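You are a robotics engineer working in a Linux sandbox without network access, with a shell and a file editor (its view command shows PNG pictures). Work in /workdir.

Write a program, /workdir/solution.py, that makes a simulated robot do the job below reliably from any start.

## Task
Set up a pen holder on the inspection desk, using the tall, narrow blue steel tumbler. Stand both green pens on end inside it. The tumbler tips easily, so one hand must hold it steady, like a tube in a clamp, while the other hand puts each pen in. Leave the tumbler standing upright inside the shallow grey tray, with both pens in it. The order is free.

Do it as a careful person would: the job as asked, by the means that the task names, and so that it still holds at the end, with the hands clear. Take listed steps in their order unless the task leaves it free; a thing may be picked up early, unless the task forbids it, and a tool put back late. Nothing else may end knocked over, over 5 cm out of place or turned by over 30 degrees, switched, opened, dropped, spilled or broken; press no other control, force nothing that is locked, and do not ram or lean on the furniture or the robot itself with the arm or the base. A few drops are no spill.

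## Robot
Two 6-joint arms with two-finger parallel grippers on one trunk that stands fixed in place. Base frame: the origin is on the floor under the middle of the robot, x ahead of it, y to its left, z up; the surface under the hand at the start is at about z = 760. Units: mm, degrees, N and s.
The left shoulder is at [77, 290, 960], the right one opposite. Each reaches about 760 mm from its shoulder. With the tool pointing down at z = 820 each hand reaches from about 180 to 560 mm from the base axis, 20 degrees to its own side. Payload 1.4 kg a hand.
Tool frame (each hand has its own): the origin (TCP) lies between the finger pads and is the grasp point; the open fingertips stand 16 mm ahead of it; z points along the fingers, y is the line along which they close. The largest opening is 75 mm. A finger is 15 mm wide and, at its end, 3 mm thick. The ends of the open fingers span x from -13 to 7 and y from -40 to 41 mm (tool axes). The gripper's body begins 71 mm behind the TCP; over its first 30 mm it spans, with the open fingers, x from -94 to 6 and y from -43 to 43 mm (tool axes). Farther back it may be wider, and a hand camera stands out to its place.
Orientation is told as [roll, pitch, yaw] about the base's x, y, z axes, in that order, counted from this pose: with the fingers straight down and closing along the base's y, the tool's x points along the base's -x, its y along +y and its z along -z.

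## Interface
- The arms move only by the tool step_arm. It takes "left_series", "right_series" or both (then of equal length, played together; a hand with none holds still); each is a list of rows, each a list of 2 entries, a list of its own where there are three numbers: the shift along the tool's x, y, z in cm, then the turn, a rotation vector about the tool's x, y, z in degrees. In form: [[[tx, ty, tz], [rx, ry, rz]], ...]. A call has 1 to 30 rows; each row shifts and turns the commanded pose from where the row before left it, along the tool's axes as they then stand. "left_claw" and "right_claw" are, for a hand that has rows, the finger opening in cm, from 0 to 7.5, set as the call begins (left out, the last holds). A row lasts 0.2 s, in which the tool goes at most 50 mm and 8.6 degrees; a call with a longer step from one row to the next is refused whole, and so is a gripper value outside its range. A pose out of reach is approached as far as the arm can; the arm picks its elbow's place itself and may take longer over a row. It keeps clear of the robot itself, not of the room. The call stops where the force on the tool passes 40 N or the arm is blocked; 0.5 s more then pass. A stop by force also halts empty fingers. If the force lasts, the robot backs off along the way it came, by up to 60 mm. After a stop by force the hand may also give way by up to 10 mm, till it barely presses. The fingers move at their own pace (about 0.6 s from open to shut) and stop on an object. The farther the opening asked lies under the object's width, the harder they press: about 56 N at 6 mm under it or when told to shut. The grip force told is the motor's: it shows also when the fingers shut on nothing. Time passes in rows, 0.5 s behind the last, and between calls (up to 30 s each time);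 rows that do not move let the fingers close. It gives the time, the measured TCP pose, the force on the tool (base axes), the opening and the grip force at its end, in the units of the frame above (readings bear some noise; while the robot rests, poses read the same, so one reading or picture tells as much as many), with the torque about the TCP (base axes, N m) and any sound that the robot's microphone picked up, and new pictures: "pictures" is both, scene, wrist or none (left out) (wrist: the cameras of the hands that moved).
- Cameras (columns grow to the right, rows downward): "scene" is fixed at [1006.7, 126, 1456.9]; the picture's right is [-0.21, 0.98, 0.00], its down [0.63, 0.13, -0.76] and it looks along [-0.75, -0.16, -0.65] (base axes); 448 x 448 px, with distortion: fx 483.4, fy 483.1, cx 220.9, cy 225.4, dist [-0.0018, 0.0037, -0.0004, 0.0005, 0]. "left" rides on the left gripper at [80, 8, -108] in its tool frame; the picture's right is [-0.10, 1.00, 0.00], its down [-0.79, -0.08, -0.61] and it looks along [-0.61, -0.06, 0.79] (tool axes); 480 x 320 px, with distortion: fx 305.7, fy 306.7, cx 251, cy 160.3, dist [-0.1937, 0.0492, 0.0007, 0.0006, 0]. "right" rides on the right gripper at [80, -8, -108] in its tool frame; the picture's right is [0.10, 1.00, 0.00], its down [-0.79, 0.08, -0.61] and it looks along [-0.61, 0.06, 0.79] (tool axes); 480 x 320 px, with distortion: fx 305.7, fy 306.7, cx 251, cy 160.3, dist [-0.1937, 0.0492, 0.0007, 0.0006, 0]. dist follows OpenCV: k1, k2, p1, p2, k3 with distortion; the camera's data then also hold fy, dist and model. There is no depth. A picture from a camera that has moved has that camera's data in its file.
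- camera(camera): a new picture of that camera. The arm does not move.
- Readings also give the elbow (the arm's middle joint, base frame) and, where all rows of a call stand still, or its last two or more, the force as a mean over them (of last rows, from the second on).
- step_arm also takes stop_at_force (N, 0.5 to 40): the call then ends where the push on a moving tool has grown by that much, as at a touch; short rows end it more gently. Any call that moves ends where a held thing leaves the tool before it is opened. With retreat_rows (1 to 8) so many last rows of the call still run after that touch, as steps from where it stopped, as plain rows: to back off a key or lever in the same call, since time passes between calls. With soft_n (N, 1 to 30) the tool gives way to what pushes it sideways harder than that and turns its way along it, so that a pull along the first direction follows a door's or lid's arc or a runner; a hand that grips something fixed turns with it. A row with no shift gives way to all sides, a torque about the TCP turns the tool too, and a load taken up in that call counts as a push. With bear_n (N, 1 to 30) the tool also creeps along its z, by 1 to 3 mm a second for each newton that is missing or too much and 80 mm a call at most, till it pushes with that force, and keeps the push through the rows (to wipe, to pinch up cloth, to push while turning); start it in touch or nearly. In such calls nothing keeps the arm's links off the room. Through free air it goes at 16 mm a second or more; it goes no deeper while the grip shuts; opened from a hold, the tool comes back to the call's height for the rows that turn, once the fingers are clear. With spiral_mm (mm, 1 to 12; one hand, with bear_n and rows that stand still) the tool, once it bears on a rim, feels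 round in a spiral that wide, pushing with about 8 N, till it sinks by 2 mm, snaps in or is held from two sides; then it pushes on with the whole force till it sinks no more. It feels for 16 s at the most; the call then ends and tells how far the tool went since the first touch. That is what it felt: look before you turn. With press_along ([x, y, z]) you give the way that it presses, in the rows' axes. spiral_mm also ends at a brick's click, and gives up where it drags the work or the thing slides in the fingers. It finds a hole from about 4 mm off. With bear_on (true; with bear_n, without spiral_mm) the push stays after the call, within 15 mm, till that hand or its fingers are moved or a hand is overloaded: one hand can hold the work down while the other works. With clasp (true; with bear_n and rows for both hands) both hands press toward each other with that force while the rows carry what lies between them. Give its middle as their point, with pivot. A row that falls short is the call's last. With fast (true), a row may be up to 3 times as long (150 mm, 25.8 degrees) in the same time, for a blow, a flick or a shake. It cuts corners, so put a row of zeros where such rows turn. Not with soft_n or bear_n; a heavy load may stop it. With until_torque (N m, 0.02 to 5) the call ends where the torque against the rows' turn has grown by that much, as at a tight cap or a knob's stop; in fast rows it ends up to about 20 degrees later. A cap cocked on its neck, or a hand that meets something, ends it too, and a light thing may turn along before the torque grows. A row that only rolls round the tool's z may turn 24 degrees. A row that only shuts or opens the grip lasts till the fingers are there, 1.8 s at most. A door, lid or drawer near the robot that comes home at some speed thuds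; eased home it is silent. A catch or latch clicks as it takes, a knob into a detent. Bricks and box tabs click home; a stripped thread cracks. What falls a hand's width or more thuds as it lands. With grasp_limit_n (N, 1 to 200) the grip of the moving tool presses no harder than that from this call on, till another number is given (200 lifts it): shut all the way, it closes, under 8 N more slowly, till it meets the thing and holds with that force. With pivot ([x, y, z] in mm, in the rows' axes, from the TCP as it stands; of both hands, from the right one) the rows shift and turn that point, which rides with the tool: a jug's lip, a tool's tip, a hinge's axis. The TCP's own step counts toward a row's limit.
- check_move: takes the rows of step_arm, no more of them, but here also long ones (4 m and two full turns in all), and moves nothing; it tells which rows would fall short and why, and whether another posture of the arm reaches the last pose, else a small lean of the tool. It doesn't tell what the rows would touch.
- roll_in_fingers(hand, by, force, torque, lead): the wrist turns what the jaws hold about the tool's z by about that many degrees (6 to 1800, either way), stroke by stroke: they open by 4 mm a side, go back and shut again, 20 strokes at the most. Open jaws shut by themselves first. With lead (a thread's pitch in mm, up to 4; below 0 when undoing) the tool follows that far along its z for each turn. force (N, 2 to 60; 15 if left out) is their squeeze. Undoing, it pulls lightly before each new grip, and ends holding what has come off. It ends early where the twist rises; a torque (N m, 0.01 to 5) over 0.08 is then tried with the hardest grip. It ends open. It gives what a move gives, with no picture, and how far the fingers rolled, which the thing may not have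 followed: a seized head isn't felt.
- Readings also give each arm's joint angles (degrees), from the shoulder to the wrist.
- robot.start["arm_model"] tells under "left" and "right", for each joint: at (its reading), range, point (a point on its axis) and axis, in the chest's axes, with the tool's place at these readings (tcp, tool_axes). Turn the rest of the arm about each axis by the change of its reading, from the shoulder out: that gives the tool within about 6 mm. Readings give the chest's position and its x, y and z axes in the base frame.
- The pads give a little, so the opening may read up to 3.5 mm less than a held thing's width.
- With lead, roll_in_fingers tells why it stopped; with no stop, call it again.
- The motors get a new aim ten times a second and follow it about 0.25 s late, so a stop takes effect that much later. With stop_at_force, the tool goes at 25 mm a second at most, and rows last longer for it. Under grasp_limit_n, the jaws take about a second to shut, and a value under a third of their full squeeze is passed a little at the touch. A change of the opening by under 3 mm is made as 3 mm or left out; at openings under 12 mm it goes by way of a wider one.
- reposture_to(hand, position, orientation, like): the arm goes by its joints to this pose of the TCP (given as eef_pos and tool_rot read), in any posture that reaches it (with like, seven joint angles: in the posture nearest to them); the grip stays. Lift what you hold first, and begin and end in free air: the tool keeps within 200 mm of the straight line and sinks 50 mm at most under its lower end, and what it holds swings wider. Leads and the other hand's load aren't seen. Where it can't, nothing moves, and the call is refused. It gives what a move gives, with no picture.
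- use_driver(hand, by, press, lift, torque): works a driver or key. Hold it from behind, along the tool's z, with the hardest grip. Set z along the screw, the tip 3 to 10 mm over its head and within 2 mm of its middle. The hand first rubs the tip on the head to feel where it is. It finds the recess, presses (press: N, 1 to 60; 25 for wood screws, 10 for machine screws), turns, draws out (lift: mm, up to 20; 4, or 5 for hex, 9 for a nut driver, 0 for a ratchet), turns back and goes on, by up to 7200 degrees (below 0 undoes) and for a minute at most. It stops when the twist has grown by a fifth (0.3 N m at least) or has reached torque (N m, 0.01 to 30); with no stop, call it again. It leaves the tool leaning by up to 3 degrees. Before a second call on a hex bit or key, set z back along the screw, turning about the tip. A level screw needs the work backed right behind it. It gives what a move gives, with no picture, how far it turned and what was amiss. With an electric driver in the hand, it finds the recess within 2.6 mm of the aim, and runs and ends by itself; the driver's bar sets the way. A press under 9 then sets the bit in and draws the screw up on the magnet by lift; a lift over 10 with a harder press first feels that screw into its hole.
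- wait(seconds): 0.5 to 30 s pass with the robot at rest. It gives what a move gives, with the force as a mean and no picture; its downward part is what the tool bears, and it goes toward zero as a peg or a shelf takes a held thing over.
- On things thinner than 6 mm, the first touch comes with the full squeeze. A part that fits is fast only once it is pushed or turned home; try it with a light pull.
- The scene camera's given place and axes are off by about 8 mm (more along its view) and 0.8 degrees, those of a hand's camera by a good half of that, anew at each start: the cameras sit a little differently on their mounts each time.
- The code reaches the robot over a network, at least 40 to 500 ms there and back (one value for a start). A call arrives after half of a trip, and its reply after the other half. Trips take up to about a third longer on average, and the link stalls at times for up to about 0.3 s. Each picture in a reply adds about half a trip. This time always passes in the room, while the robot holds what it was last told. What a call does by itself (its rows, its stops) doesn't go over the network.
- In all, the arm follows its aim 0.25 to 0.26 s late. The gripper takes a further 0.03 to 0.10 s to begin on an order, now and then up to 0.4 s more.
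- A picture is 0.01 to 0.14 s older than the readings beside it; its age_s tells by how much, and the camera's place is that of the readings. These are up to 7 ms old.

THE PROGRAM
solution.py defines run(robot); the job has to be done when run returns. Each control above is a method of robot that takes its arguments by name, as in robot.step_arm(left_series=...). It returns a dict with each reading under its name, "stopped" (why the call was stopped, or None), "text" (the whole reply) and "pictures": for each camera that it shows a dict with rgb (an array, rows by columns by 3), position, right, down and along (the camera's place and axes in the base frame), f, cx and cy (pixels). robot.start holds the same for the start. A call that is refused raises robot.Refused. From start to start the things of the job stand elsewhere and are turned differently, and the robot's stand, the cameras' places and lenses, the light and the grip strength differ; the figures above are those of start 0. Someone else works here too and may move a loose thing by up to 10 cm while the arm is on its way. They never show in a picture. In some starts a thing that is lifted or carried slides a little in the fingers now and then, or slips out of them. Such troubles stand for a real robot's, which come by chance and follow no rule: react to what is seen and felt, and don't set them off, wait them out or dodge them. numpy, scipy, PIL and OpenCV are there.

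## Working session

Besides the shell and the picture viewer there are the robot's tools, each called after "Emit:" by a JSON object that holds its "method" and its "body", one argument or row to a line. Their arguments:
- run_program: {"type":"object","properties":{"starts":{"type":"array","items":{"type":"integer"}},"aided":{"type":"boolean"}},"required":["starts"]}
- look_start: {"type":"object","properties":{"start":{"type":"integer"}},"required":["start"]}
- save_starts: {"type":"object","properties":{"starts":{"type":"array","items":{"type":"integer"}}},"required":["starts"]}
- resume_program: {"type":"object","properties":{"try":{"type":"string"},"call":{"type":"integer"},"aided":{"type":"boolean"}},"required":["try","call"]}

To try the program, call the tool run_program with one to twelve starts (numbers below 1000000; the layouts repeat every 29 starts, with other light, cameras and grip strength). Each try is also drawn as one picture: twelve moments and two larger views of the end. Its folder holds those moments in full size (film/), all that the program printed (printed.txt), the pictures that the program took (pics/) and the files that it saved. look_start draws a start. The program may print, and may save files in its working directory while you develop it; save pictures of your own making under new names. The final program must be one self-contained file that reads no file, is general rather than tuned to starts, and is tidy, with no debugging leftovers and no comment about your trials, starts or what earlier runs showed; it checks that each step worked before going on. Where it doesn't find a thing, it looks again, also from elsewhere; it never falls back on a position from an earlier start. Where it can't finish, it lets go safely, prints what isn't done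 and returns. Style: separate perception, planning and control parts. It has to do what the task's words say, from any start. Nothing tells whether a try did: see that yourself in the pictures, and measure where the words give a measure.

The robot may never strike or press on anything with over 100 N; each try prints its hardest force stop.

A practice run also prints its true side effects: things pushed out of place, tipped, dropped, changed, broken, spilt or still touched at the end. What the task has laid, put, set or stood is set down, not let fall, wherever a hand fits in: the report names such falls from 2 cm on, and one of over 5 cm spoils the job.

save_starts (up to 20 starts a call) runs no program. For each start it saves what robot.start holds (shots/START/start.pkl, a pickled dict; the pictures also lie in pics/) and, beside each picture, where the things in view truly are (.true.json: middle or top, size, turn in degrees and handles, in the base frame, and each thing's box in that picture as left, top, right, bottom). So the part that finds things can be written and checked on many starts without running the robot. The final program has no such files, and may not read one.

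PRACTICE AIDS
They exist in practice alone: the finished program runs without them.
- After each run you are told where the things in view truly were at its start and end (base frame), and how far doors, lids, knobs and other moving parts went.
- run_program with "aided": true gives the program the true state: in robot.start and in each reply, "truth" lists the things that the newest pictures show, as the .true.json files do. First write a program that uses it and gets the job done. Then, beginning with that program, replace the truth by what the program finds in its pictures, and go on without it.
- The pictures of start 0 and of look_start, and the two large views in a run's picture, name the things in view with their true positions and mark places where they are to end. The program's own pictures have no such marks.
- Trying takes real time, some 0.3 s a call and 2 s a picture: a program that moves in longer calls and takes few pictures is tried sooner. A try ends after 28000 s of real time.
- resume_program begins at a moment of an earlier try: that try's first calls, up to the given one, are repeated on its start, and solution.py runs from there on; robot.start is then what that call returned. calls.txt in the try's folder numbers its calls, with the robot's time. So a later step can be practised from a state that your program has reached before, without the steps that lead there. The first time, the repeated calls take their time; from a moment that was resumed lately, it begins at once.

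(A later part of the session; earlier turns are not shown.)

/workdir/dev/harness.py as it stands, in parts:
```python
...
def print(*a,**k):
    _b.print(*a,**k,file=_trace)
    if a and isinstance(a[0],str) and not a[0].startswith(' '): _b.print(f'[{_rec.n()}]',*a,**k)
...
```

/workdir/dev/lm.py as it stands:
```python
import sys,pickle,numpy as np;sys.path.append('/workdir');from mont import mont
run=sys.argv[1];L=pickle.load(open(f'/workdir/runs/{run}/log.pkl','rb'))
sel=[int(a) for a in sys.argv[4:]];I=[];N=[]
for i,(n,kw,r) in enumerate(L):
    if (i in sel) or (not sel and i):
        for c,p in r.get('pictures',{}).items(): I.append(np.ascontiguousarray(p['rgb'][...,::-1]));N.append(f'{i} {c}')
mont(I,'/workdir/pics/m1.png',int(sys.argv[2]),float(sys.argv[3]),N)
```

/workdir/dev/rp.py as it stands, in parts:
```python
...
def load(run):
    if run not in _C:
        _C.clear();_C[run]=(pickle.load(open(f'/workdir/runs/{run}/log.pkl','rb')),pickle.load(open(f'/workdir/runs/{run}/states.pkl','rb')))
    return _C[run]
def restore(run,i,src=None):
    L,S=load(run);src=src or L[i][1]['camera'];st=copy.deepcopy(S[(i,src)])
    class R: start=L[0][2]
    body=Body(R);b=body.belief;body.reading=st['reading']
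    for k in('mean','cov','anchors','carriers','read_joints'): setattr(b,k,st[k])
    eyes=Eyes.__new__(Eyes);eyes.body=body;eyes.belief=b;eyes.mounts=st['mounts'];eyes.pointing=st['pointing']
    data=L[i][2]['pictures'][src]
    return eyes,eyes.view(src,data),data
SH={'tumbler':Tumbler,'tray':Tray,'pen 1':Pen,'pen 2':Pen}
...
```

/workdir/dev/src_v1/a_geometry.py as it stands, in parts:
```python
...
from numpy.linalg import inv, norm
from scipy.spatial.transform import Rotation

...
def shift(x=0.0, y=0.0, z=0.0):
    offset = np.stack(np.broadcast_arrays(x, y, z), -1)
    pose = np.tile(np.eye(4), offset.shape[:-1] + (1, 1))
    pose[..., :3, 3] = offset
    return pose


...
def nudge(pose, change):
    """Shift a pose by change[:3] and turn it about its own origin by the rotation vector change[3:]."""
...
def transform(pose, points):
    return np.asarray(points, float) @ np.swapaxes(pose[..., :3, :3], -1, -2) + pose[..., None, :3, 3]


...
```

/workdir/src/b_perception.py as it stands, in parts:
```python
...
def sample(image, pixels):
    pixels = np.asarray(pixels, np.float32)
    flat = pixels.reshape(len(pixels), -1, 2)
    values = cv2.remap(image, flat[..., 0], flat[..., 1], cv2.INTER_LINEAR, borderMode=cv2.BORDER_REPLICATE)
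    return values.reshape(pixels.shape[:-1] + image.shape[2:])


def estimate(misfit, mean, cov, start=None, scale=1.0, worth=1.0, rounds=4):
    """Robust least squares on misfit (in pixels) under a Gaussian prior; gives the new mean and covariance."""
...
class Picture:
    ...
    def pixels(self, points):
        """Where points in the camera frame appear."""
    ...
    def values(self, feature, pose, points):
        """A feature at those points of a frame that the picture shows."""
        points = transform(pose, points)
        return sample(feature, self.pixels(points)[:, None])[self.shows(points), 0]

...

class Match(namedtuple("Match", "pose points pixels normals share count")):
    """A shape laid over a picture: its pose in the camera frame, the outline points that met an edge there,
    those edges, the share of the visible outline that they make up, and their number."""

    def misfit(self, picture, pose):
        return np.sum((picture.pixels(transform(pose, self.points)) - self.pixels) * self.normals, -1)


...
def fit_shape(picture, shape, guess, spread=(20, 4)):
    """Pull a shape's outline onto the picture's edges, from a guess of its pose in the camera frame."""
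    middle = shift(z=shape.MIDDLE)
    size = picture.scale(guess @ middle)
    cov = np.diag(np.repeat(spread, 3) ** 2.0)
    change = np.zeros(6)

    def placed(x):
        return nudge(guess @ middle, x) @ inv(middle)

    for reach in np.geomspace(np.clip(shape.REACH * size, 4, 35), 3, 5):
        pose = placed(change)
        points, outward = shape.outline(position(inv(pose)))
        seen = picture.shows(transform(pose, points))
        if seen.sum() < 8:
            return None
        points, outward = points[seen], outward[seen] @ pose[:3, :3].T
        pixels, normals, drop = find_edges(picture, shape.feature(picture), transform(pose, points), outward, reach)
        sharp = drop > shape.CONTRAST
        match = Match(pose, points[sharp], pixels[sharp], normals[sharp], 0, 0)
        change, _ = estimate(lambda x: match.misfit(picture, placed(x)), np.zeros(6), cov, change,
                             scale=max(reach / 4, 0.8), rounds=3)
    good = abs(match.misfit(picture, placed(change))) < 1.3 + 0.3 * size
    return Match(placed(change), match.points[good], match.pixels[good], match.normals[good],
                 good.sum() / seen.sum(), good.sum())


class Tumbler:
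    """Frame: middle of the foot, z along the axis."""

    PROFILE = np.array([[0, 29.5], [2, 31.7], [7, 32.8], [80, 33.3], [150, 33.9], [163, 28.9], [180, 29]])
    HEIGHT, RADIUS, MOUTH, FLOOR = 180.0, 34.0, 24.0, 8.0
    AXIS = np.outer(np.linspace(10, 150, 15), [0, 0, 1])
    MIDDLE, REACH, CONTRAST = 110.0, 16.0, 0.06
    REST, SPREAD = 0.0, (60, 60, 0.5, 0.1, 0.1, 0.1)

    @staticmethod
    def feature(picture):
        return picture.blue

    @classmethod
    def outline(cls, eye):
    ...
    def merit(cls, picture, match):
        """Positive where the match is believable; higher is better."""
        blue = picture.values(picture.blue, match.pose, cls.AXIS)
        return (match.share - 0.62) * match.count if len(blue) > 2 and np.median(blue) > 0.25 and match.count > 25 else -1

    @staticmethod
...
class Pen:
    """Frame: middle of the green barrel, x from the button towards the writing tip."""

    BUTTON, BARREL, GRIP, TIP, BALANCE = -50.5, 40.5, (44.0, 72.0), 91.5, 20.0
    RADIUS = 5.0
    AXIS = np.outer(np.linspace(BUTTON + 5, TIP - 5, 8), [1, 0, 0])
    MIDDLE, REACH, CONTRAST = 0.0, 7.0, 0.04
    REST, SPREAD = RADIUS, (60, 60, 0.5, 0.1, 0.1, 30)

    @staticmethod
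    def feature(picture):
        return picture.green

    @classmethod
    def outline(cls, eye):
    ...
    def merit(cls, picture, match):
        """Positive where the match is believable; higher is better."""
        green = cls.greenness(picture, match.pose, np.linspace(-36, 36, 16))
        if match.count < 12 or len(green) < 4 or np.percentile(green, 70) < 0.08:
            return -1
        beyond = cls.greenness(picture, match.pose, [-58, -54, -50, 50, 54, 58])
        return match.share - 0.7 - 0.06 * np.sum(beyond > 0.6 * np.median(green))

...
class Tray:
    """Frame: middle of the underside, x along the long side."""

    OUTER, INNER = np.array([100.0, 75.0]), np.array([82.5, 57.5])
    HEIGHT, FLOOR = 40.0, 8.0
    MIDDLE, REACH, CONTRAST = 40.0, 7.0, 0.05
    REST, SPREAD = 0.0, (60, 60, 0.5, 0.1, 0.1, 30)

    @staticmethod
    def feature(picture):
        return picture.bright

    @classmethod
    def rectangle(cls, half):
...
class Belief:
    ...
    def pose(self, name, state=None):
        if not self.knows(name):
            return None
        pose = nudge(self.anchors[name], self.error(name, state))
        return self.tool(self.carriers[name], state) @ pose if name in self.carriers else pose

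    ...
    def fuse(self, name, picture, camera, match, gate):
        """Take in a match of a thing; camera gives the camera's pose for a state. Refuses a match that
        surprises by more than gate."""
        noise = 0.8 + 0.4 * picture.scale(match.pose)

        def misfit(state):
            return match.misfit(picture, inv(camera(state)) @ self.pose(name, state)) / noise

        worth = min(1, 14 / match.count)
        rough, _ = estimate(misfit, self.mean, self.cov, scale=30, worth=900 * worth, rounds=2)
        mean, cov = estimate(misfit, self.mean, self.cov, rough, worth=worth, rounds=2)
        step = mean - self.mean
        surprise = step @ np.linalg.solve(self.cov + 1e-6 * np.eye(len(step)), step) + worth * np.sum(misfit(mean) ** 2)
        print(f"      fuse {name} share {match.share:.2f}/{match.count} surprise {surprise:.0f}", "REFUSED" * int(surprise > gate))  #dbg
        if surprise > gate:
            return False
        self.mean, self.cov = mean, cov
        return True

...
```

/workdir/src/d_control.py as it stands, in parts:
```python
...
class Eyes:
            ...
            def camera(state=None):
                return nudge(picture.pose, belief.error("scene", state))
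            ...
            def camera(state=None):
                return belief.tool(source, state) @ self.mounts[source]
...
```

```bash
cd /workdir && ls runs && cat dev/lib.py && cut -c1-190 runs/008_start0/trace.txt | grep -v settle | head -230
```

```text
003_start0
004_start0
004_start10
004_start15
005_start2
006_start10
007_start1
007_start10
007_start4
008_start0
import sys,time,json,pickle,glob,os
sys.path.append('/workdir');from mont import mont
for f in sorted(glob.glob('/workdir/src/[a-e]_*.py')): exec(compile(open(f).read(),f,'exec'))
np.set_printoptions(precision=1,suppress=True,linewidth=220)
def toolpose(r,h):
    T=shift(*r[h+'_eef_pos']);T[:3,:3]=Rotation.from_euler('xyz',r[h+'_tool_rot'],degrees=True).as_matrix()@np.diag([-1,1,-1]);return T
def truth(s):
    t={}
    for c in ['scene','left','right']:
        for th in json.load(open(f'/workdir/shots/{s}/pics/000_{c}.true.json'))['things']:
            if 'centre' in th: t[(th['name'],tuple(th['centre']))]=th
    return list(t.values())
def overlay(rgb,pic,items,sc=1):
    im=cv2.resize((255*(rgb[...,::-1]/255.)**0.8).astype(np.uint8),None,fx=sc,fy=sc,interpolation=cv2.INTER_CUBIC)
    pt=lambda u:tuple(((u+.5)*sc-.5).round().astype(int).tolist())
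    for shape,m in items:
        P,_=shape.outline(position(inv(m.pose)))
        for u in pic.pixels(transform(m.pose,P)): cv2.circle(im,pt(u),0 if sc<1.5 else 1,(0,0,255),-1)
        for u in pic.pixels(transform(m.pose,m.points)): cv2.circle(im,pt(u),0 if sc<1.5 else 1,(0,255,255),-1)
        if shape is Pen: cv2.circle(im,pt(pic.pixels(transform(m.pose,[[71,0,0]]))[0]),3,(255,0,255),1)
    return im
  mount left [ 0.5 11.6  3.2 -0.  -0.1 -0. ] 0.9888888888888889
  mount right [-6.4  4.1  1.8 -0.2  0.1  0.2] 1.0
      adopt tumbler [371.5  19.6 760. ]
      fuse tumbler share 1.00/122 surprise 2 
      adopt tray [474.6 236.7 760. ]
      fuse tray share 0.86/55 surprise 3 
      adopt pen 1 [ 497.5 -234.9  765. ]
      fuse pen 1 share 1.00/36 surprise 3 
      adopt pen 2 [ 518.  -132.9  765. ]
      fuse pen 2 share 1.00/36 surprise 1 
      pointing pen 1 -0.08
      pointing pen 2 0.1
      fuse tumbler share 0.98/93 surprise 5 
      fuse tray share 1.00/50 surprise 2 
      fuse pen 1 share 1.00/27 surprise 8 
      pointing pen 1 0.12
      fuse tumbler share 1.00/97 surprise 3 
      fuse pen 1 share 1.00/25 surprise 3 
      fuse pen 2 share 1.00/36 surprise 6 
      pointing pen 1 0.27
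      pointing pen 2 0.3
    #1 r n12 {'right_claw': 3.6} t 4.6 [380.8, -381.3, 1026.3] F [3.9, -1.0, 2.3] w 36.0 0.1 
    #2 l n12 {'left_claw': 7.5} t 7.6 [276.8, 95.6, 977.1] F [1.3, -2.1, 1.5] w 75.0 0.1 
    #3 camera left ('mbler', 345, 8, 850, 156, 0) ('pen', 507, -242, 765, 7, 0) ('pen', 488, -130, 765, 154, 0) (' tray', 451, 229, 780, 63, 0)
      fuse tumbler share 0.97/117 surprise 7 
    #4 l n10 {'left_claw': 7.5} t 10.7 [326.9, 125.2, 936.6] F [2.7, -0.4, 1.0] w 75.0 0.0 
    #5 camera left ('mbler', 345, 8, 850, 156, 0) ('pen', 507, -242, 765, 7, 0) ('pen', 488, -130, 765, 154, 0) (' tray', 451, 229, 780, 63, 0)
      fuse tumbler share 1.00/78 surprise 8 
    #6 l n8  t 13.0 [343.9, 65.7, 891.8] F [-0.7, 1.2, 2.4] w 75.0 0.0 
    #7 l n3  t 14.1 [340.1, 65.1, 889.1] F [0.4, 0.5, 3.0] w 75.0 0.0 
    #8 camera left ('mbler', 345, 8, 850, 156, 0) ('pen', 507, -242, 765, 7, 0) ('pen', 488, -130, 765, 154, 0) (' tray', 451, 229, 780, 63, 0)
      fuse tumbler share 0.97/66 surprise 1 
    #9 l n4  t 15.6 [340.2, 37.7, 883.5] F [-1.2, 1.7, 2.8] w 75.0 0.0 
    #10 l n3  t 16.8 [345.8, 35.4, 885.5] F [-0.4, 0.9, 1.4] w 75.0 0.1 
    #11 camera left ('mbler', 345, 8, 850, 156, 0) ('pen', 507, -242, 765, 7, 0) ('pen', 488, -130, 765, 154, 0) (' tray', 451, 229, 780, 63, 0)
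      fuse tumbler share 0.89/63 surprise 4 
    #12 l n7  t 18.8 [349.7, 2.0, 882.8] F [-1.4, 1.4, 1.2] w 75.0 0.1 
    #13 camera left ('mbler', 345, 8, 850, 156, 0) ('pen', 507, -242, 765, 7, 0) ('pen', 488, -130, 765, 154, 0) (' tray', 451, 229, 780, 63, 0)
    #14 l n6 {'grasp_limit_n': 12, 'left_claw': 0.0} t 21.3 [350.9, 1.4, 882.5] F [-1.18, 1.11, 0.4] w 66.6 11.4 
    #15 l n2 {'grasp_limit_n': 200, 'left_claw': 0.0} t 22.2 [350.6, 1.1, 882.5] F [-0.6, 1.41, 0.22] w 66.2 54.4 
  relay pen 1 -25.44756576761538 [ 486.5 -240.2  765.1] [ 459.6 -267.6  765.1] 80.0
    #16 r n12 {'right_claw': 3.6} t 26.4 [507.2, -236.3, 848.0] F [-0.4, 0.0, 1.5] w 36.0 0.1 
    #17 r n3  t 27.6 [502.0, -232.9, 837.3] F [-2.1, -0.5, 0.7] w 36.0 0.1 
    #18 camera right ('mbler', 345, 8, 850, 156, 0) ('pen', 507, -242, 765, 7, 0) ('pen', 488, -130, 765, 154, 0) (' tray', 451, 229, 780, 63, 0)
      fuse pen 2 share 1.00/36 surprise 6 
      fuse pen 1 share 1.00/20 surprise 4 
      pointing pen 2 0.44
      pointing pen 1 0.65
      offset 55.0 [-4.8  5.6 -3.3  0.7  0.9  0.6]
    #19 r n5  t 29.3 [510.2, -234.5, 809.7] F [0.1, -0.1, 1.8] w 36.0 0.1 
    #20 r n3  t 30.6 [506.4, -236.8, 804.3] F [-0.2, 0.0, 1.2] w 36.0 0.0 
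    #21 r n3  t 31.8 [506.3, -237.1, 804.2] F [0.3, 0.8, 1.5] w 36.0 0.0 
    #22 camera right ('mbler', 345, 8, 850, 156, 0) ('pen', 507, -242, 765, 7, 0) ('pen', 488, -130, 765, 154, 0) (' tray', 451, 229, 780, 63, 0)
      fuse pen 1 share 1.00/28 surprise 4 
      fuse pen 2 share 1.00/29 surprise 5 
      pointing pen 1 0.76
      pointing pen 2 0.42
      offset 20 [-0.6  4.1 -0.9 -0.2  0.1  0.3]
    #23 r n3  t 33.1 [509.2, -241.6, 796.9] F [0.2, 1.6, 1.6] w 36.0 0.0 
    #24 r n3  t 34.3 [507.8, -241.9, 794.3] F [0.5, -0.7, 1.9] w 36.0 0.1 
    #25 r n7 {'bear_n': 3} t 36.2 [508.4, -241.7, 783.8] F [-1.37, 0.1, 4.25] w 36.0 0.0 
    #26 r n7 {'bear_n': 3} t 38.2 [508.4, -241.6, 783.6] F [-2.09, -0.17, 6.65] w 36.0 0.1 
      touched -2.150386882547423
    #27 camera right ('mbler', 345, 8, 850, 156, 0) ('pen', 507, -242, 765, 7, 0) ('pen', 488, -130, 765, 154, 0) (' tray', 451, 229, 780, 63, 0)
      fuse pen 2 share 1.00/26 surprise 6 
      fuse pen 1 share 0.89/32 surprise 3 
      pointing pen 2 0.35
      pointing pen 1 0.81
      offset 0 [ 0.  -0.2 -0.3 -0.3 -0.7 -0.2]
    #28 r n7 {'bear_n': 2, 'grasp_limit_n': 22, 'right_claw': 0.0} t 41.8 [510.1, -239.2, 783.5] F [-5.0, -0.29, 5.62] w 8.9 28.8 
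    #29 r n4  t 43.1 [502.4, -240.4, 786.1] F [0.9, 0.2, -1.9] w 8.9 27.9 
    #30 r n15  t 46.7 [471.4, -249.6, 816.4] F [-1.6, -0.1, 0.0] w 8.9 28.6 
    #31 r n4  t 48.1 [473.6, -249.7, 799.8] F [0.9, 0.8, 1.2] w 8.9 28.6 
    #32 r n3  t 49.2 [469.5, -248.2, 792.5] F [1.1, 0.8, 3.0] w 8.9 27.7 
    #33 r n7 {'bear_n': 2} t 51.1 [470.4, -247.5, 782.4] F [-0.65, -0.06, 3.75] w 8.9 28.4 
    #34 r n7 {'bear_n': 2} t 53.1 [470.5, -247.5, 782.3] F [-0.44, -0.69, 5.12] w 8.9 28.9 
      touched -1.2607962803574537
    #35 r n4 {'right_claw': 3.6} t 54.6 [481.6, -248.4, 783.5] F [0.09, -0.32, 4.84] w 35.8 0.0 
    #36 r n7  t 56.6 [464.6, -248.5, 826.7] F [0.2, 1.1, -2.2] w 35.9 0.2 
  pick pen 1 -6.096021911131211 [ 472.6 -267.3  765. ] 80.26685051435595
    #37 r n30 {'right_claw': 3.6} t 63.2 [473.3, -306.3, 854.4] F [-3.8, 1.4, 1.0] w 35.9 0.0 
    #38 r n3 {'right_claw': 3.6} t 64.4 [475.5, -305.1, 851.8] F [-1.4, 1.0, 1.0] w 35.9 0.0 
    #39 r n3  t 65.5 [470.0, -305.4, 841.5] F [0.3, 0.4, 1.6] w 35.9 0.0 
    #40 camera right ('mbler', 345, 7, 850, 156, 0) ('pen', 471, -250, 765, 82, 18) ('pen', 488, -130, 765, 154, 0) (' tray', 451, 229, 780, 63, 0)
      fuse pen 1 share 0.78/28 surprise 3 
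      pointing pen 1 0.61
      offset 55.0 [11.1 -9.4 -3.2  0.1  0.5  0.2]
    #41 r n3  t 66.9 [456.9, -313.9, 835.5] F [3.0, -1.4, -0.9] w 35.9 0.1 
    #42 r n3  t 68.0 [457.7, -314.4, 842.5] F [3.8, -1.9, -1.5] w 35.9 0.0 
    #43 camera right ('mbler', 345, 7, 850, 156, 0) ('pen', 471, -250, 765, 82, 18) ('pen', 488, -130, 765, 154, 0) (' tray', 451, 229, 780, 63, 0)
      fuse pen 1 share 0.94/34 surprise 6 
      pointing pen 1 0.26
      offset 55.0 [ 0.6  0.9 -0.1  0.2 -0.2  0.5]
    #44 r n5  t 69.8 [460.9, -316.0, 817.4] F [0.3, 1.1, 3.0] w 35.9 0.0 
    #45 r n3  t 70.9 [456.4, -314.1, 807.6] F [-1.8, 2.4, 1.6] w 35.9 0.1 
    #46 r n3  t 72.1 [457.2, -314.6, 807.7] F [-3.3, 1.5, 1.4] w 35.9 0.0 
    #47 camera right ('mbler', 345, 7, 850, 156, 0) ('pen', 471, -250, 765, 82, 18) ('pen', 488, -130, 765, 154, 0) (' tray', 451, 229, 780, 63, 0)
      fuse pen 1 share 0.81/29 surprise 12 
      pointing pen 1 0.32
      offset 20 [ 0.3  1.9  2.9 -0.3 -0.7 -0.3]
    #48 r n3  t 73.4 [458.9, -315.4, 795.1] F [-3.9, 1.5, 1.4] w 35.9 0.0 
    #49 r n7 {'bear_n': 3} t 75.3 [459.8, -315.6, 785.1] F [-4.97, 2.23, 4.25] w 35.8 0.1 
    #50 r n7 {'bear_n': 3} t 77.3 [460.0, -315.2, 785.0] F [-4.83, 1.38, 6.15] w 35.8 0.1 
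      touched -0.22134563989664002
    #51 camera right ('mbler', 345, 7, 850, 156, 0) ('pen', 471, -250, 765, 82, 18) ('pen', 488, -130, 765, 154, 0) (' tray', 451, 229, 780, 63, 0)
      fuse pen 1 share 0.86/31 surprise 16 
      pointing pen 1 0.5
      offset 0 [-1.1 -0.3  1.2  0.1 -1.1 -1.2]
    #52 r n7 {'bear_n': 2, 'grasp_limit_n': 22, 'right_claw': 0.0} t 80.8 [461.3, -315.1, 784.7] F [-3.81, 0.81, 5.85] w 10.2 25.9 
    #53 r n6  t 82.6 [458.0, -313.6, 820.5] F [1.4, -0.7, -1.8] w 10.2 26.5 
    #54 r n30  t 89.2 [343.0, -110.5, 976.4] F [4.7, -0.1, 1.0] w 10.1 26.0 
    #55 r n3  t 90.3 [336.2, -102.0, 984.0] F [2.4, 0.0, 1.3] w 10.1 25.6 
    #56 camera right ('mbler', 345, 7, 850, 156, 0) ('pen', 345, -97, 913, -49, 88) ('pen', 488, -130, 765, 154, 0) (' tray', 451, 229, 780, 63, 0)
      fuse tumbler share 0.78/42 surprise 14 
      fuse pen 1 share 0.89/24 surprise 8 
      in hand right True [ 1.6 -1.  -1.2  0.5 -0.2 -0.7]
    #57 camera scene ('mbler', 345, 7, 850, 156, 0) ('pen', 345, -97, 913, -48, 88) ('pen', 488, -130, 765, 154, 0) (' tray', 451, 229, 780, 63, 0)
      fuse tumbler share 0.86/99 surprise 5 
      fuse pen 1 share 1.00/25 surprise 2 
      in hand scene True [-0.4 -1.   1.3  0.4 -1.  -0.6]
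    #58 r n8  t 93.0 [319.8, -95.2, 1100.5] F [-1.3, 1.0, -2.1] w 9.2 20.9 
    #59 r n9  t 95.3 [334.9, -2.9, 1100.7] F [-2.4, -2.0, -2.1] w 9.2 21.0 
    #60 r n3  t 96.5 [337.4, -1.7, 1102.8] F [-2.7, -2.7, -3.3] w 9.2 20.9 
    #61 camera scene ('mbler', 345, 7, 850, 156, 0) ('pen', 345, 5, 1032, -168, 90) ('pen', 488, -130, 765, 154, 0) (' tray', 451, 229, 780, 63, 0)
      fuse tumbler share 0.86/98 surprise 3 
      fuse pen 1 share 1.00/23 surprise 5 
      in hand scene True [ 1.2 -1.  -0.8  0.4 -2.5 -0.6]
    #62 r n3  t 97.8 [339.5, 4.1, 1104.1] F [-2.9, -3.0, -4.2] w 9.2 21.2 
    #63 r n7  t 99.8 [339.6, 4.2, 1053.4] F [3.0, 1.7, 1.7] w 9.2 21.4 
    #64 r n8  t 102.0 [339.1, 4.9, 998.8] F [1.0, -1.9, 2.0] w 9.2 21.0 
    #65 r n3  t 103.1 [339.8, 5.6, 987.7] F [-2.4, -1.8, -2.1] w 9.2 20.8 
    #66 r n3  t 104.3 [340.5, 6.9, 990.0] F [0.5, -0.8, -0.1] w 9.2 21.1 
    #67 camera right ('mbler', 345, 7, 850, 156, 0) ('pen', 346, 5, 919, -109, 85) ('pen', 488, -130, 765, 154, 0) (' tray', 451, 229, 780, 63, 0)
      in hand right False [ 1.2 -1.  -0.8  0.4 -2.5 -0.6]
    #68 camera scene ('mbler', 345, 7, 850, 156, 0) ('pen', 346, 5, 919, -109, 85) ('pen', 488, -130, 765, 154, 0) (' tray', 451, 229, 780, 63, 0)
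      fuse tumbler share 0.86/92 surprise 3 
      fuse pen 1 share 0.95/19 surprise 68 REFUSED
      in hand scene False [ 1.2 -1.  -0.8  0.4 -2.6 -0.6]
    #69 r n5  t 106.2 [341.0, 15.2, 975.2] F [-2.4, -3.4, -2.1] w 9.2 20.3 
    #70 camera right ('mbler', 345, 7, 850, 156, 0) ('pen', 344, 7, 906, -106, 81) ('pen', 488, -130, 765, 154, 0) (' tray', 451, 229, 780, 63, 0)
      in hand right False [ 1.2 -1.  -0.8  0.4 -2.6 -0.6]
    #71 r n4  t 107.7 [342.7, 16.1, 968.0] F [-3.3, -1.6, -1.5] w 9.2 20.5 
    #72 r n3  t 108.9 [343.4, 17.2, 967.4] F [-0.1, -1.3, 2.4] w 9.2 21.0 
    #73 r n3  t 110.0 [341.4, 15.7, 960.8] F [1.8, 0.6, 0.8] w 9.2 21.4 
    #74 r n5  t 111.6 [342.7, 15.7, 949.7] F [0.1, 0.4, 1.9] w 9.2 21.1 
    #75 r n3  t 112.7 [342.2, 16.0, 944.4] F [0.0, -0.7, 1.7] w 9.2 21.0 
      home [ 0.  -0.   0.6 -0.1  0.2 -0. ]
    #76 camera scene ('mbler', 345, 7, 850, 156, 0) ('pen', 346, 7, 875, -103, 80) ('pen', 488, -130, 765, 154, 0) (' tray', 451, 229, 780, 63, 0)
    #77 camera right ('mbler', 345, 7, 850, 156, 0) ('pen', 346, 7, 875, -103, 80) ('pen', 488, -130, 765, 154, 0) (' tray', 451, 229, 780, 63, 0)
    #78 r n4 {'right_claw': 1.8} t 114.5 [341.8, 16.4, 944.4] F [-1.05, -0.89, 1.24] w 18.2 0.1 
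    #79 r n7  t 116.4 [340.5, 16.3, 1002.5] F [1.3, -0.3, -2.2] w 18.2 0.0 
    #80 camera right ('mbler', 345, 7, 850, 156, 0) ('pen', 346, 13, 836, -101, 76) ('pen', 488, -130, 765, 154, 0) (' tray', 451, 229, 780, 63, 0)
  relay pen 2 -27.159073749107133 [ 503.9 -141.8  765.2] [ 465.9 -157.3  765.2] 100.0
    #81 r n21 {'right_claw': 3.6} t 121.7 [490.7, -127.9, 855.5] F [-4.4, -0.8, 0.1] w 36.2 0.0 
    #82 r n3  t 122.9 [490.4, -128.6, 840.6] F [-6.7, -0.9, 0.6] w 36.2 0.1 
    #83 camera right ('mbler', 345, 7, 850, 156, 0) ('pen', 488, -130, 765, 154, 0) (' tray', 451, 229, 780, 63, 0)
      fuse pen 2 share 1.00/36 surprise 4 
      pointing pen 2 0.64
      offset 55.0 [ 0.8 -3.1 -0.  -0.2  0.3 -0. ]
    #84 r n5  t 124.6 [493.2, -129.9, 809.2] F [0.0, 0.8, 2.0] w 36.2 0.0 
    #85 r n3  t 125.8 [489.4, -132.5, 803.0] F [0.4, 1.1, 1.9] w 36.2 0.0 
    #86 r n3  t 126.9 [489.2, -132.5, 803.1] F [-0.8, -0.1, -0.2] w 36.2 0.1 
    #87 camera right ('mbler', 345, 7, 850, 156, 0) ('pen', 488, -130, 765, 154, 0) (' tray', 451, 229, 780, 63, 0)
      fuse pen 2 share 1.00/36 surprise 3 
      pointing pen 2 0.82
      offset 20 [-1.  -0.3 -1.1  0.4 -0.6 -0.2]
    #88 r n3  t 128.2 [488.3, -132.8, 792.4] F [1.6, 0.6, 0.5] w 36.2 0.1 
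    #89 r n7 {'bear_n': 3} t 130.2 [490.6, -131.3, 782.0] F [-1.28, -0.46, 3.21] w 36.2 0.0 
    #90 r n7 {'bear_n': 3} t 132.2 [490.5, -131.2, 781.6] F [-2.69, -0.96, 6.04] w 36.2 0.0 
      touched -2.746013127038509
    #91 camera right ('mbler', 345, 7, 850, 156, 0) ('pen', 488, -130, 765, 154, 0) (' tray', 451, 229, 780, 63, 0)
      fuse pen 2 share 1.00/36 surprise 3 
      pointing pen 2 0.9
      offset 0 [-2.9 -1.  -0.7 -0.9  0.   0.2]
    #92 r n7 {'bear_n': 2, 'grasp_limit_n': 22, 'right_claw': 0.0} t 135.7 [490.9, -132.8, 780.0] F [-6.3, -1.69, 5.17] w 9.0 28.8 
    #93 r n4  t 137.0 [484.2, -134.6, 783.7] F [-1.8, -0.7, -1.4] w 9.0 28.7 
    #94 r n11  t 139.8 [469.2, -133.0, 809.9] F [4.1, 0.0, -2.1] w 9.0 29.0 
    #95 r n4  t 141.1 [468.4, -134.4, 801.0] F [1.6, 0.1, 0.2] w 9.0 29.2 
    #96 r n3  t 142.3 [464.6, -135.3, 795.7] F [0.1, 0.3, 1.2] w 9.0 28.1 
    #97 r n7 {'bear_n': 2} t 144.2 [465.4, -134.4, 782.9] F [-0.59, -0.78, 3.83] w 9.0 29.0 
    #98 r n7 {'bear_n': 2} t 146.2 [465.4, -134.4, 782.7] F [-1.5, -1.31, 5.24] w 9.0 28.9 
      touched -0.5558880375576791
    #99 r n4 {'right_claw': 3.6} t 147.7 [473.1, -132.7, 784.2] F [-2.54, -1.08, 4.78] w 35.9 0.0 
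    #100 r n7  t 149.7 [459.7, -136.1, 827.3] F [-0.7, -0.6, -2.1] w 36.0 0.1 
  pick pen 2 -6.603415046306756 [ 474.  -154.4  765. ] 99.6516799281582
    #101 r n9 {'right_claw': 3.6} t 152.1 [491.9, -188.1, 852.7] F [-6.3, 1.0, 1.5] w 36.0 0.0 
    #102 r n3  t 153.3 [487.0, -188.5, 840.9] F [-0.2, 0.4, 0.4] w 36.0 0.1 
    #103 camera right ('mbler', 345, 7, 850, 156, 0) ('pen', 467, -135, 765, 101, 18) (' tray', 451, 229, 780, 63, 0)
      fuse pen 2 share 0.78/28 surprise 2 
      pointing pen 2 0.52
      offset 55.0 [  5.4 -11.7  -3.7   0.2   0.6   0.1]
    #104 r n3  t 154.6 [472.9, -193.2, 834.1] F [4.5, -0.4, -1.5] w 36.0 0.1 
    #105 r n3  t 155.8 [477.4, -195.8, 844.7] F [4.7, -0.1, -1.3] w 36.0 0.0 
    #106 camera right ('mbler', 345, 7, 850, 156, 0) ('pen', 467, -135, 765, 101, 18) (' tray', 451, 229, 780, 63, 0)
      fuse pen 2 share 0.86/31 surprise 9 
      pointing pen 2 0.42
      offset 55.0 [ 2.  -1.2  2.  -0.7 -0.2  0.8]
    #107 r n5  t 157.5 [479.4, -197.6, 821.5] F [0.1, 0.2, 1.3] w 36.0 0.0 
    #108 r n3  t 158.7 [475.7, -198.9, 807.0] F [0.1, 0.7, 1.6] w 36.0 0.1 
    #109 camera right ('mbler', 345, 7, 850, 156, 0) ('pen', 467, -135, 765, 101, 18) (' tray', 451, 229, 780, 63, 0)
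      fuse pen 2 share 0.81/29 surprise 52 REFUSED
      adopt pen 2 [ 465.3 -164.5  765. ]
      fuse pen 2 share 0.81/29 surprise 42 REFUSED
Setback: the pen is not where it was
    #110 r n5  t 160.4 [472.5, -198.1, 834.4] F [1.1, 0.4, -2.1] w 36.0 0.0 
    #111 camera scene ('mbler', 345, 7, 850, 156, 0) ('pen', 467, -135, 765, 101, 18) (' tray', 451, 229, 780, 63, 0)
      fuse tumbler share 0.87/97 surprise 3 
      fuse tray share 0.84/54 surprise 5 
      fuse pen 2 share 0.94/34 surprise 6 
      pointing pen 2 0.44
  pick pen 2 -6.460444921478741 [ 464.9 -157.5  765. ] 99.89383988298312
    #112 r n3 {'right_claw': 3.6} t 161.9 [477.0, -197.6, 843.1] F [-0.1, 0.1, -1.2] w 36.0 0.2 
    #113 camera right ('mbler', 345, 7, 850, 156, 0) ('pen', 467, -135, 765, 101, 18) (' tray', 451, 229, 780, 63, 0)
      fuse pen 2 share 0.94/34 surprise 6 
      pointing pen 2 0.32
      offset 55.0 [-1.  -0.7  2.   0.3 -0.4 -0.1]
    #114 r n5  t 163.7 [481.3, -197.4, 817.9] F [0.1, -0.7, 2.1] w 36.0 0.2 
    #115 r n3  t 164.8 [474.5, -196.8, 805.3] F [3.7, -1.7, -0.5] w 36.0 0.1 
    #116 camera right ('mbler', 345, 7, 850, 156, 0) ('pen', 467, -135, 765, 101, 18) (' tray', 451, 229, 780, 63, 0)
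      fuse pen 2 share 0.78/28 surprise 26 REFUSED
      adopt pen 2 [ 463.8 -158.2  765. ]
      fuse pen 2 share 0.78/28 surprise 27 
      pointing pen 2 -0.15
      offset 20 [ 72.3  -1.6   1.7   0.4  -0.7 179.4]
Setback: the pen has been moved
    #117 r n5  t 166.6 [470.4, -196.6, 833.9] F [1.7, -0.7, -1.4] w 36.0 0.0 
    #118 camera scene ('mbler', 345, 7, 850, 156, 0) ('pen', 467, -135, 765, 101, 18) (' tray', 451, 229, 780, 63, 0)
      fuse tumbler share 0.87/97 surprise 3 
      fuse tray share 0.84/54 surprise 3 
      fuse pen 2 share 0.97/35 surprise 3 
```

```bash
cd /workdir && python3 dev/rp.py 008_start0 2 1.5 109 116 51 91 pen
```

```text
109 pen 2 share 0.81/29 merit 0.11 [ -0.7  -0.  -15.9   3.3   0.3   0.8]
116 pen 2 share 0.78/28 merit 0.08 [ -1.    1.9 -13.2   3.6   0.8   1.1]
51 pen 1 share 0.86/31 merit 0.16 [ -0.1   0.5 -21.5  -1.5   0.3   1.3]
91 pen 2 share 1.00/36 merit 0.30 [ 2.6  0.5 -7.  -1.5 -3.1 -0.4]
```

View /workdir/pics/m1.png

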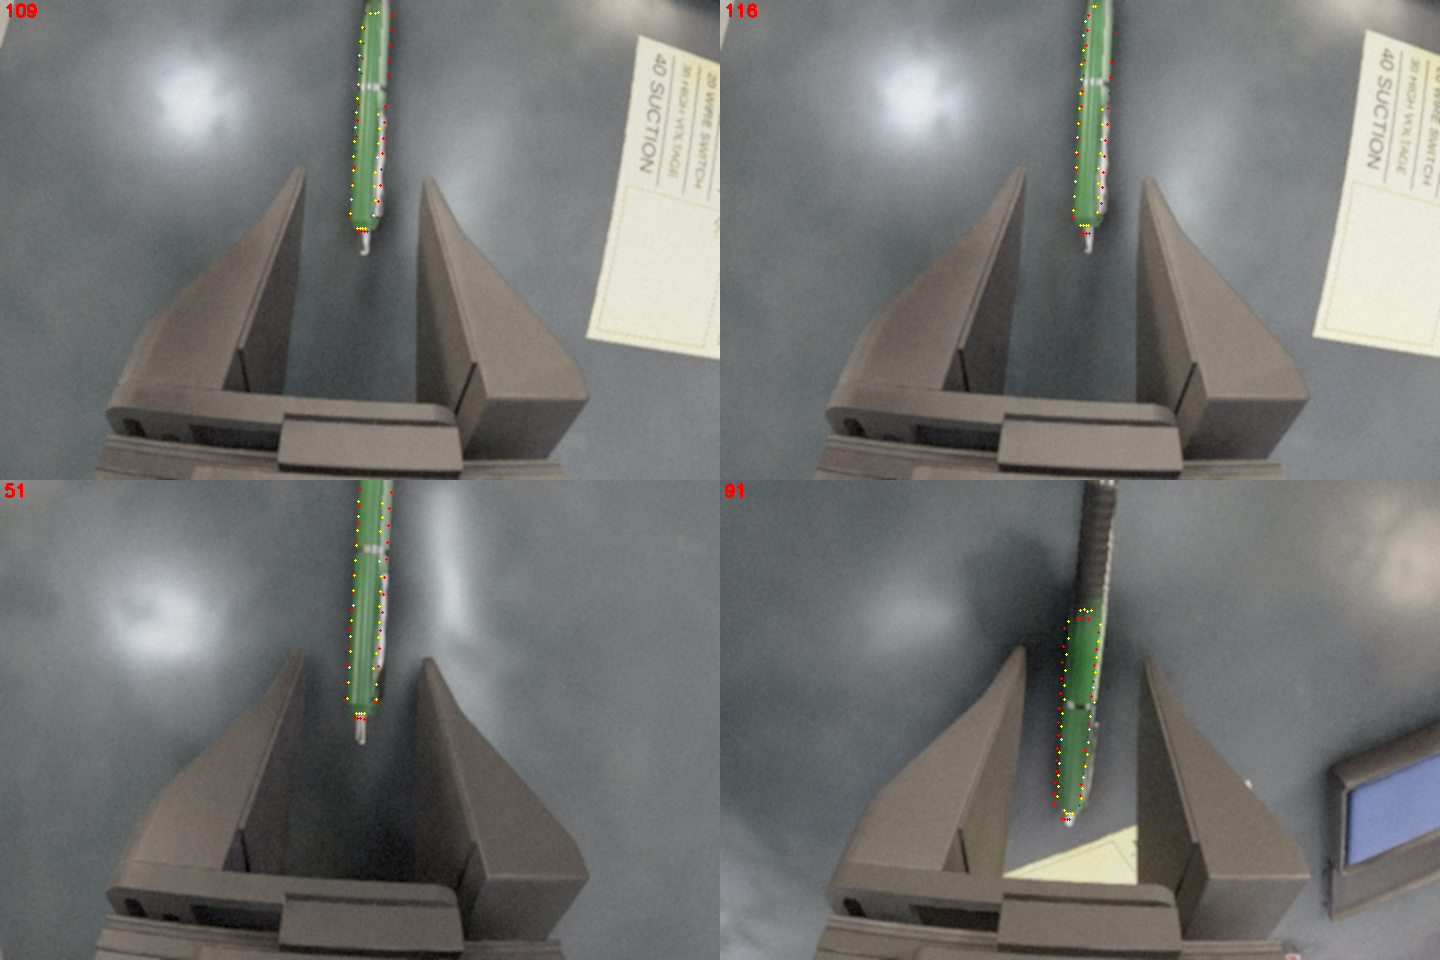

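```bash
cd /workdir && grep -n "camera" runs/008_start0/trace.txt | sed -n '22,60p' | cut -c1-30 | tr '\n' ' '; python3 dev/lm.py 008_start0 3 1.0 56 67 70 77 80 76
```

```text
210:    #83 camera right ('mbl 221:    #87 camera right ('mbl 231:    #91 camera right ('mbl 253:    #103 camera right ('mb 262:    #106 camera right ('mb 271:    #109 camera right ('mb 277:    #111 camera scene ('mb 285:    #113 camera right ('mb 294:    #116 camera right ('mb 302:    #118 camera scene ('mb 310:    #120 camera right ('mb 316:    #122 camera scene ('mb 326:    #125 camera right ('mb 337:    #129 camera right ('mb 349:    #134 camera right ('mb 357:    #139 camera right ('mb 361:    #140 camera scene ('mb 371:    #144 camera scene ('mb 388:    #150 camera right ('mb 391:    #151 camera scene ('mb 398:    #153 camera right ('mb 409:    #157 camera scene ('mb 410:    #158 camera right ('mb 413:    #161 camera right ('mb 415:    #163 camera scene ('mb 431:    #169 camera scene ('mb 440:    #172 camera scene ('mb 451:    #176 camera scene ('mb 465:    #184 camera scene ('mb 
```

View /workdir/pics/m1.png

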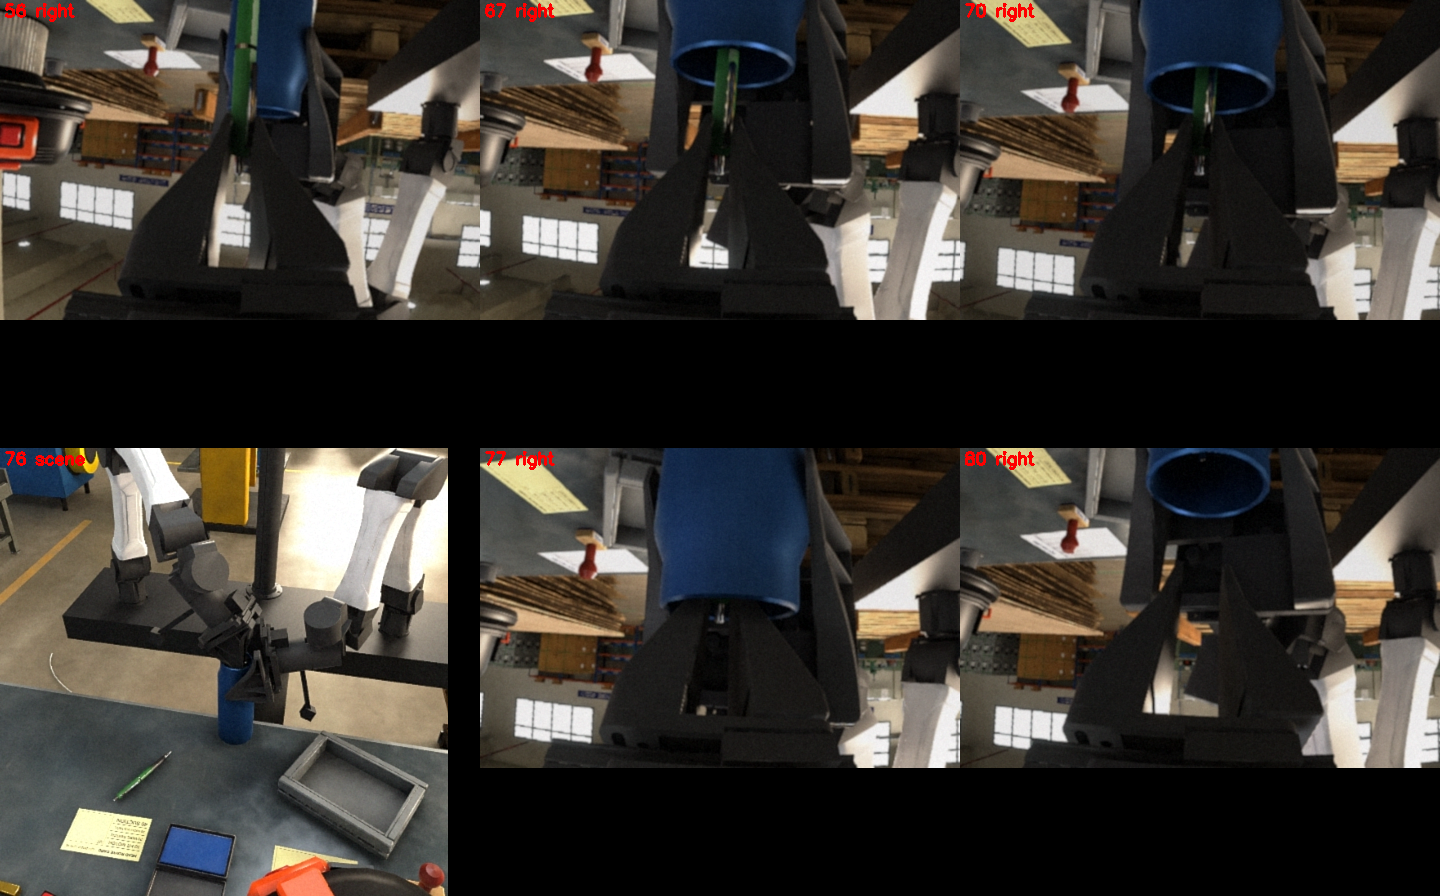

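```bash
cd /workdir && cp -r src dev/src_v2 && python3 - <<'EOF'
import re
p='src/b_perception.py';s=open(p).read()
def rep(a,b,n=1):
    global s
    assert s.count(a)>=1,a
    if n==1: assert s.count(a)==1,a
    s=s.replace(a,b)
rep('''class Match(namedtuple("Match", "pose points pixels normals share count")):
    """A shape laid over a picture: its pose in the camera frame, the outline points that met an edge there,
    those edges, the share of the visible outline that they make up, and their number."""

    def misfit(self, picture, pose):
        return np.sum((picture.pixels(transform(pose, self.points)) - self.pixels) * self.normals, -1)
''','''class Match(namedtuple("Match", "shape pose points pixels normals share")):
    """A shape laid over a picture: its pose in the camera frame, the outline points that met an edge there,
    those edges, and the share of the visible outline that they make up."""

    @property
    def count(self):
        return len(self.points)

    def misfit(self, picture, pose, swell):
        """Pixels from each edge to the outline; glints and blur make an outline seem swollen by some mm."""
        points = transform(pose, self.points)
        offsets = np.sum((picture.pixels(points) - self.pixels) * self.normals, -1)
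        return offsets + swell * picture.focal[0] / norm(points, axis=-1)
''')
rep('''    cov = np.diag(np.repeat(spread, 3) ** 2.0)
    change = np.zeros(6)

    def placed(x):
        return nudge(guess @ middle, x) @ inv(middle)
''','''    cov = np.diag(np.r_[np.repeat(spread, 3), shape.SWELL] ** 2)
    change = np.zeros(7)

    def placed(x):
        return nudge(guess @ middle, x[:6]) @ inv(middle)

    def misfit(x):
        return match.misfit(picture, placed(x), x[6])
''')
rep('''        sharp = drop > shape.CONTRAST
        match = Match(pose, points[sharp], pixels[sharp], normals[sharp], 0, 0)
        change, _ = estimate(lambda x: match.misfit(picture, placed(x)), np.zeros(6), cov, change,
                             scale=max(reach / 4, 0.8), rounds=3)
    good = abs(match.misfit(picture, placed(change))) < 1.3 + 0.3 * size
    return Match(placed(change), match.points[good], match.pixels[good], match.normals[good],
                 good.sum() / seen.sum(), good.sum())
''','''        sharp = drop > max(shape.CONTRAST, 0.3 * np.median(drop))
        match = Match(shape, pose, points[sharp], pixels[sharp], normals[sharp], 0)
        change, _ = estimate(misfit, np.zeros(7), cov, change, scale=max(reach / 4, 0.8), rounds=3)
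    good = abs(misfit(change)) < 1.3 + 0.3 * size
    return Match(shape, placed(change), match.points[good], match.pixels[good], match.normals[good],
                 good.sum() / seen.sum())
''')
rep("MIDDLE, REACH, CONTRAST = 110.0, 16.0, 0.06","MIDDLE, REACH, CONTRAST, SWELL = 110.0, 16.0, 0.06, 0.3")
rep("MIDDLE, REACH, CONTRAST = 0.0, 7.0, 0.04","MIDDLE, REACH, CONTRAST, SWELL = 0.0, 7.0, 0.04, 0.7")
rep("MIDDLE, REACH, CONTRAST = 40.0, 7.0, 0.05","MIDDLE, REACH, CONTRAST, SWELL = 40.0, 7.0, 0.05, 0.3")
rep("AXIS = np.outer(np.linspace(10, 150, 15), [0, 0, 1])","AXIS = np.outer(np.linspace(10, 170, 17), [0, 0, 1])")
rep('''        blue = picture.values(picture.blue, match.pose, cls.AXIS)
        return (match.share - 0.62) * match.count if len(blue) > 2 and np.median(blue) > 0.25 and match.count > 25 else -1
''','''        if match.count <= 25:
            return -1
        inside = match.pixels - match.normals * np.array([6, 14])[:, None, None] * picture.scale(match.pose)
        return (match.share - 0.62) * match.count if np.median(sample(picture.blue, inside)) > 0.22 else -1
''')
rep('''        noise = 0.8 + 0.4 * picture.scale(match.pose)

        def misfit(state):
            return match.misfit(picture, inv(camera(state)) @ self.pose(name, state)) / noise

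        worth = min(1, 14 / match.count)
        rough, _ = estimate(misfit, self.mean, self.cov, scale=30, worth=900 * worth, rounds=2)
        mean, cov = estimate(misfit, self.mean, self.cov, rough, worth=worth, rounds=2)
        step = mean - self.mean
        surprise = step @ np.linalg.solve(self.cov + 1e-6 * np.eye(len(step)), step) + worth * np.sum(misfit(mean) ** 2)
''','''        noise = 0.8 + 0.4 * picture.scale(match.pose @ shift(z=match.shape.MIDDLE))

        def misfit(state):
            return match.misfit(picture, inv(camera(state)) @ self.pose(name, state), state[-1]) / noise

        worth = min(1, 14 / match.count)
        prior, spread = np.r_[self.mean, 0], block_diag(self.cov, match.shape.SWELL ** 2)
        rough, _ = estimate(misfit, prior, spread, scale=30, worth=900 * worth, rounds=2)
        mean, cov = estimate(misfit, prior, spread, rough, worth=worth, rounds=2)
        step = mean - prior
        surprise = step @ np.linalg.solve(spread + 1e-6 * np.eye(len(step)), step) + worth * np.sum(misfit(mean) ** 2)
''')
rep("        self.mean, self.cov = mean, cov\n","        self.mean, self.cov = mean[:-1], cov[:-1, :-1]\n")
open(p,'w').write(s)
p='src/a_geometry.py';s=open(p).read()
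rep("from scipy.spatial.transform","from scipy.linalg import block_diag\nfrom scipy.spatial.transform")
open(p,'w').write(s)
EOF
cat > dev/q1.py <<'EOF'
# refit all logged views; print share, merit, surprise
exec(open('/workdir/dev/rp.py').read().split("if __name__")[0])
for run in sys.argv[1:]:
    L,S=load(run)
    for (i,src) in S:
        if src=='scene' or i==0: continue
        eyes,v,data=restore(run,i,src);b=eyes.belief
        for n in list(b.anchors):
            if n=='tray': continue
            sh=SH[n];P=inv(v.camera())@b.pose(n)
            m=fit_shape(v.picture,sh,P)
            if m is None: continue
            print(i,src,n,'merit %.2f'%sh.merit(v.picture,m),end=' ')
            bb=copy.deepcopy(b.mean),copy.deepcopy(b.cov)
            b.fuse(n,*v,m,25) if m.count else print()
            b.mean,b.cov=bb
EOF
python3 dev/q1.py 008_start0
```

```text
3 left tumbler merit 41.53       fuse tumbler share 0.97/117 surprise 6 
3 left pen 1 merit -1.00       fuse pen 1 share 0.11/4 surprise 28 REFUSED
3 left pen 2 merit -1.00 
5 left tumbler merit 29.64       fuse tumbler share 1.00/78 surprise 6 
5 left pen 1 merit 0.30       fuse pen 1 share 1.00/36 surprise 4 
5 left pen 2 merit 0.16       fuse pen 2 share 0.86/31 surprise 6 
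8 left tumbler merit 23.14       fuse tumbler share 0.97/66 surprise 1 
11 left tumbler merit 16.84       fuse tumbler share 0.89/63 surprise 3 
13 left tumbler merit 12.54       fuse tumbler share 0.95/38 surprise 3 
18 right pen 1 merit 0.25       fuse pen 1 share 0.95/19 surprise 3 
18 right pen 2 merit 0.27       fuse pen 2 share 0.97/35 surprise 5 
22 right pen 1 merit 0.30       fuse pen 1 share 1.00/28 surprise 4 
22 right pen 2 merit 0.27       fuse pen 2 share 0.97/30 surprise 5 
27 right pen 1 merit 0.16       fuse pen 1 share 0.86/31 surprise 2 
27 right pen 2 merit 0.26       fuse pen 2 share 0.96/26 surprise 2 
40 right pen 1 merit 0.05       fuse pen 1 share 0.81/29 surprise 4 
43 right pen 1 merit 0.24       fuse pen 1 share 0.94/34 surprise 8 
47 right pen 1 merit 0.19       fuse pen 1 share 0.89/32 surprise 9 
51 right pen 1 merit 0.27       fuse pen 1 share 0.97/29 surprise 4 
56 right tumbler merit 7.58       fuse tumbler share 0.80/43 surprise 14 
56 right pen 1 merit 0.19       fuse pen 1 share 0.89/24 surprise 5 
67 right tumbler merit 7.50       fuse tumbler share 0.88/29 surprise 8 
67 right pen 1 merit -1.00       fuse pen 1 share 0.39/11 surprise 32 REFUSED
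70 right tumbler merit 11.41       fuse tumbler share 0.95/35 surprise 9 
70 right pen 1 merit -0.13       fuse pen 1 share 0.57/17 surprise 17 
77 right tumbler merit 7.82       fuse tumbler share 0.85/34 surprise 54 REFUSED
77 right pen 1 merit -1.00       fuse pen 1 share 0.26/7 surprise 7 
80 right tumbler merit 11.19       fuse tumbler share 0.97/32 surprise 4 
83 right pen 2 merit 0.27       fuse pen 2 share 0.97/35 surprise 3 
87 right pen 2 merit 0.30       fuse pen 2 share 1.00/36 surprise 2 
91 right pen 2 merit 0.27       fuse pen 2 share 0.97/35 surprise 2 
103 right pen 2 merit -1.00       fuse pen 2 share 0.03/1 surprise 0 
106 right pen 2 merit 0.19       fuse pen 2 share 0.89/32 surprise 22 
109 right pen 2 merit 0.19       fuse pen 2 share 0.89/32 surprise 15 
113 right pen 2 merit 0.24       fuse pen 2 share 0.94/34 surprise 8 
116 right pen 2 merit 0.16       fuse pen 2 share 0.86/31 surprise 5 
120 right pen 2 merit 0.26       fuse pen 2 share 0.96/27 surprise 6 
125 right pen 2 merit 0.24       fuse pen 2 share 0.94/34 surprise 8 
129 right pen 2 merit 0.16       fuse pen 2 share 0.86/31 surprise 4 
134 right pen 2 merit 0.27       fuse pen 2 share 0.97/30 surprise 5 
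139 right tumbler merit 6.82       fuse tumbler share 0.80/37 surprise 12 
139 right pen 2 merit 0.19       fuse pen 2 share 0.89/24 surprise 2 
150 right tumbler merit 6.76       fuse tumbler share 0.85/29 surprise 7 
150 right pen 2 merit 0.00       fuse pen 2 share 0.70/21 surprise 17 
153 right tumbler merit 8.56       fuse tumbler share 0.87/34 surprise 5 
153 right pen 2 merit -0.35       fuse pen 2 share 0.53/16 surprise 8 
158 right tumbler merit 6.10       fuse tumbler share 0.80/33 surprise 24 
158 right pen 2 merit -1.00       fuse pen 2 share 0.21/6 surprise 20 
161 right tumbler merit 12.92       fuse tumbler share 1.00/34 surprise 2 
```

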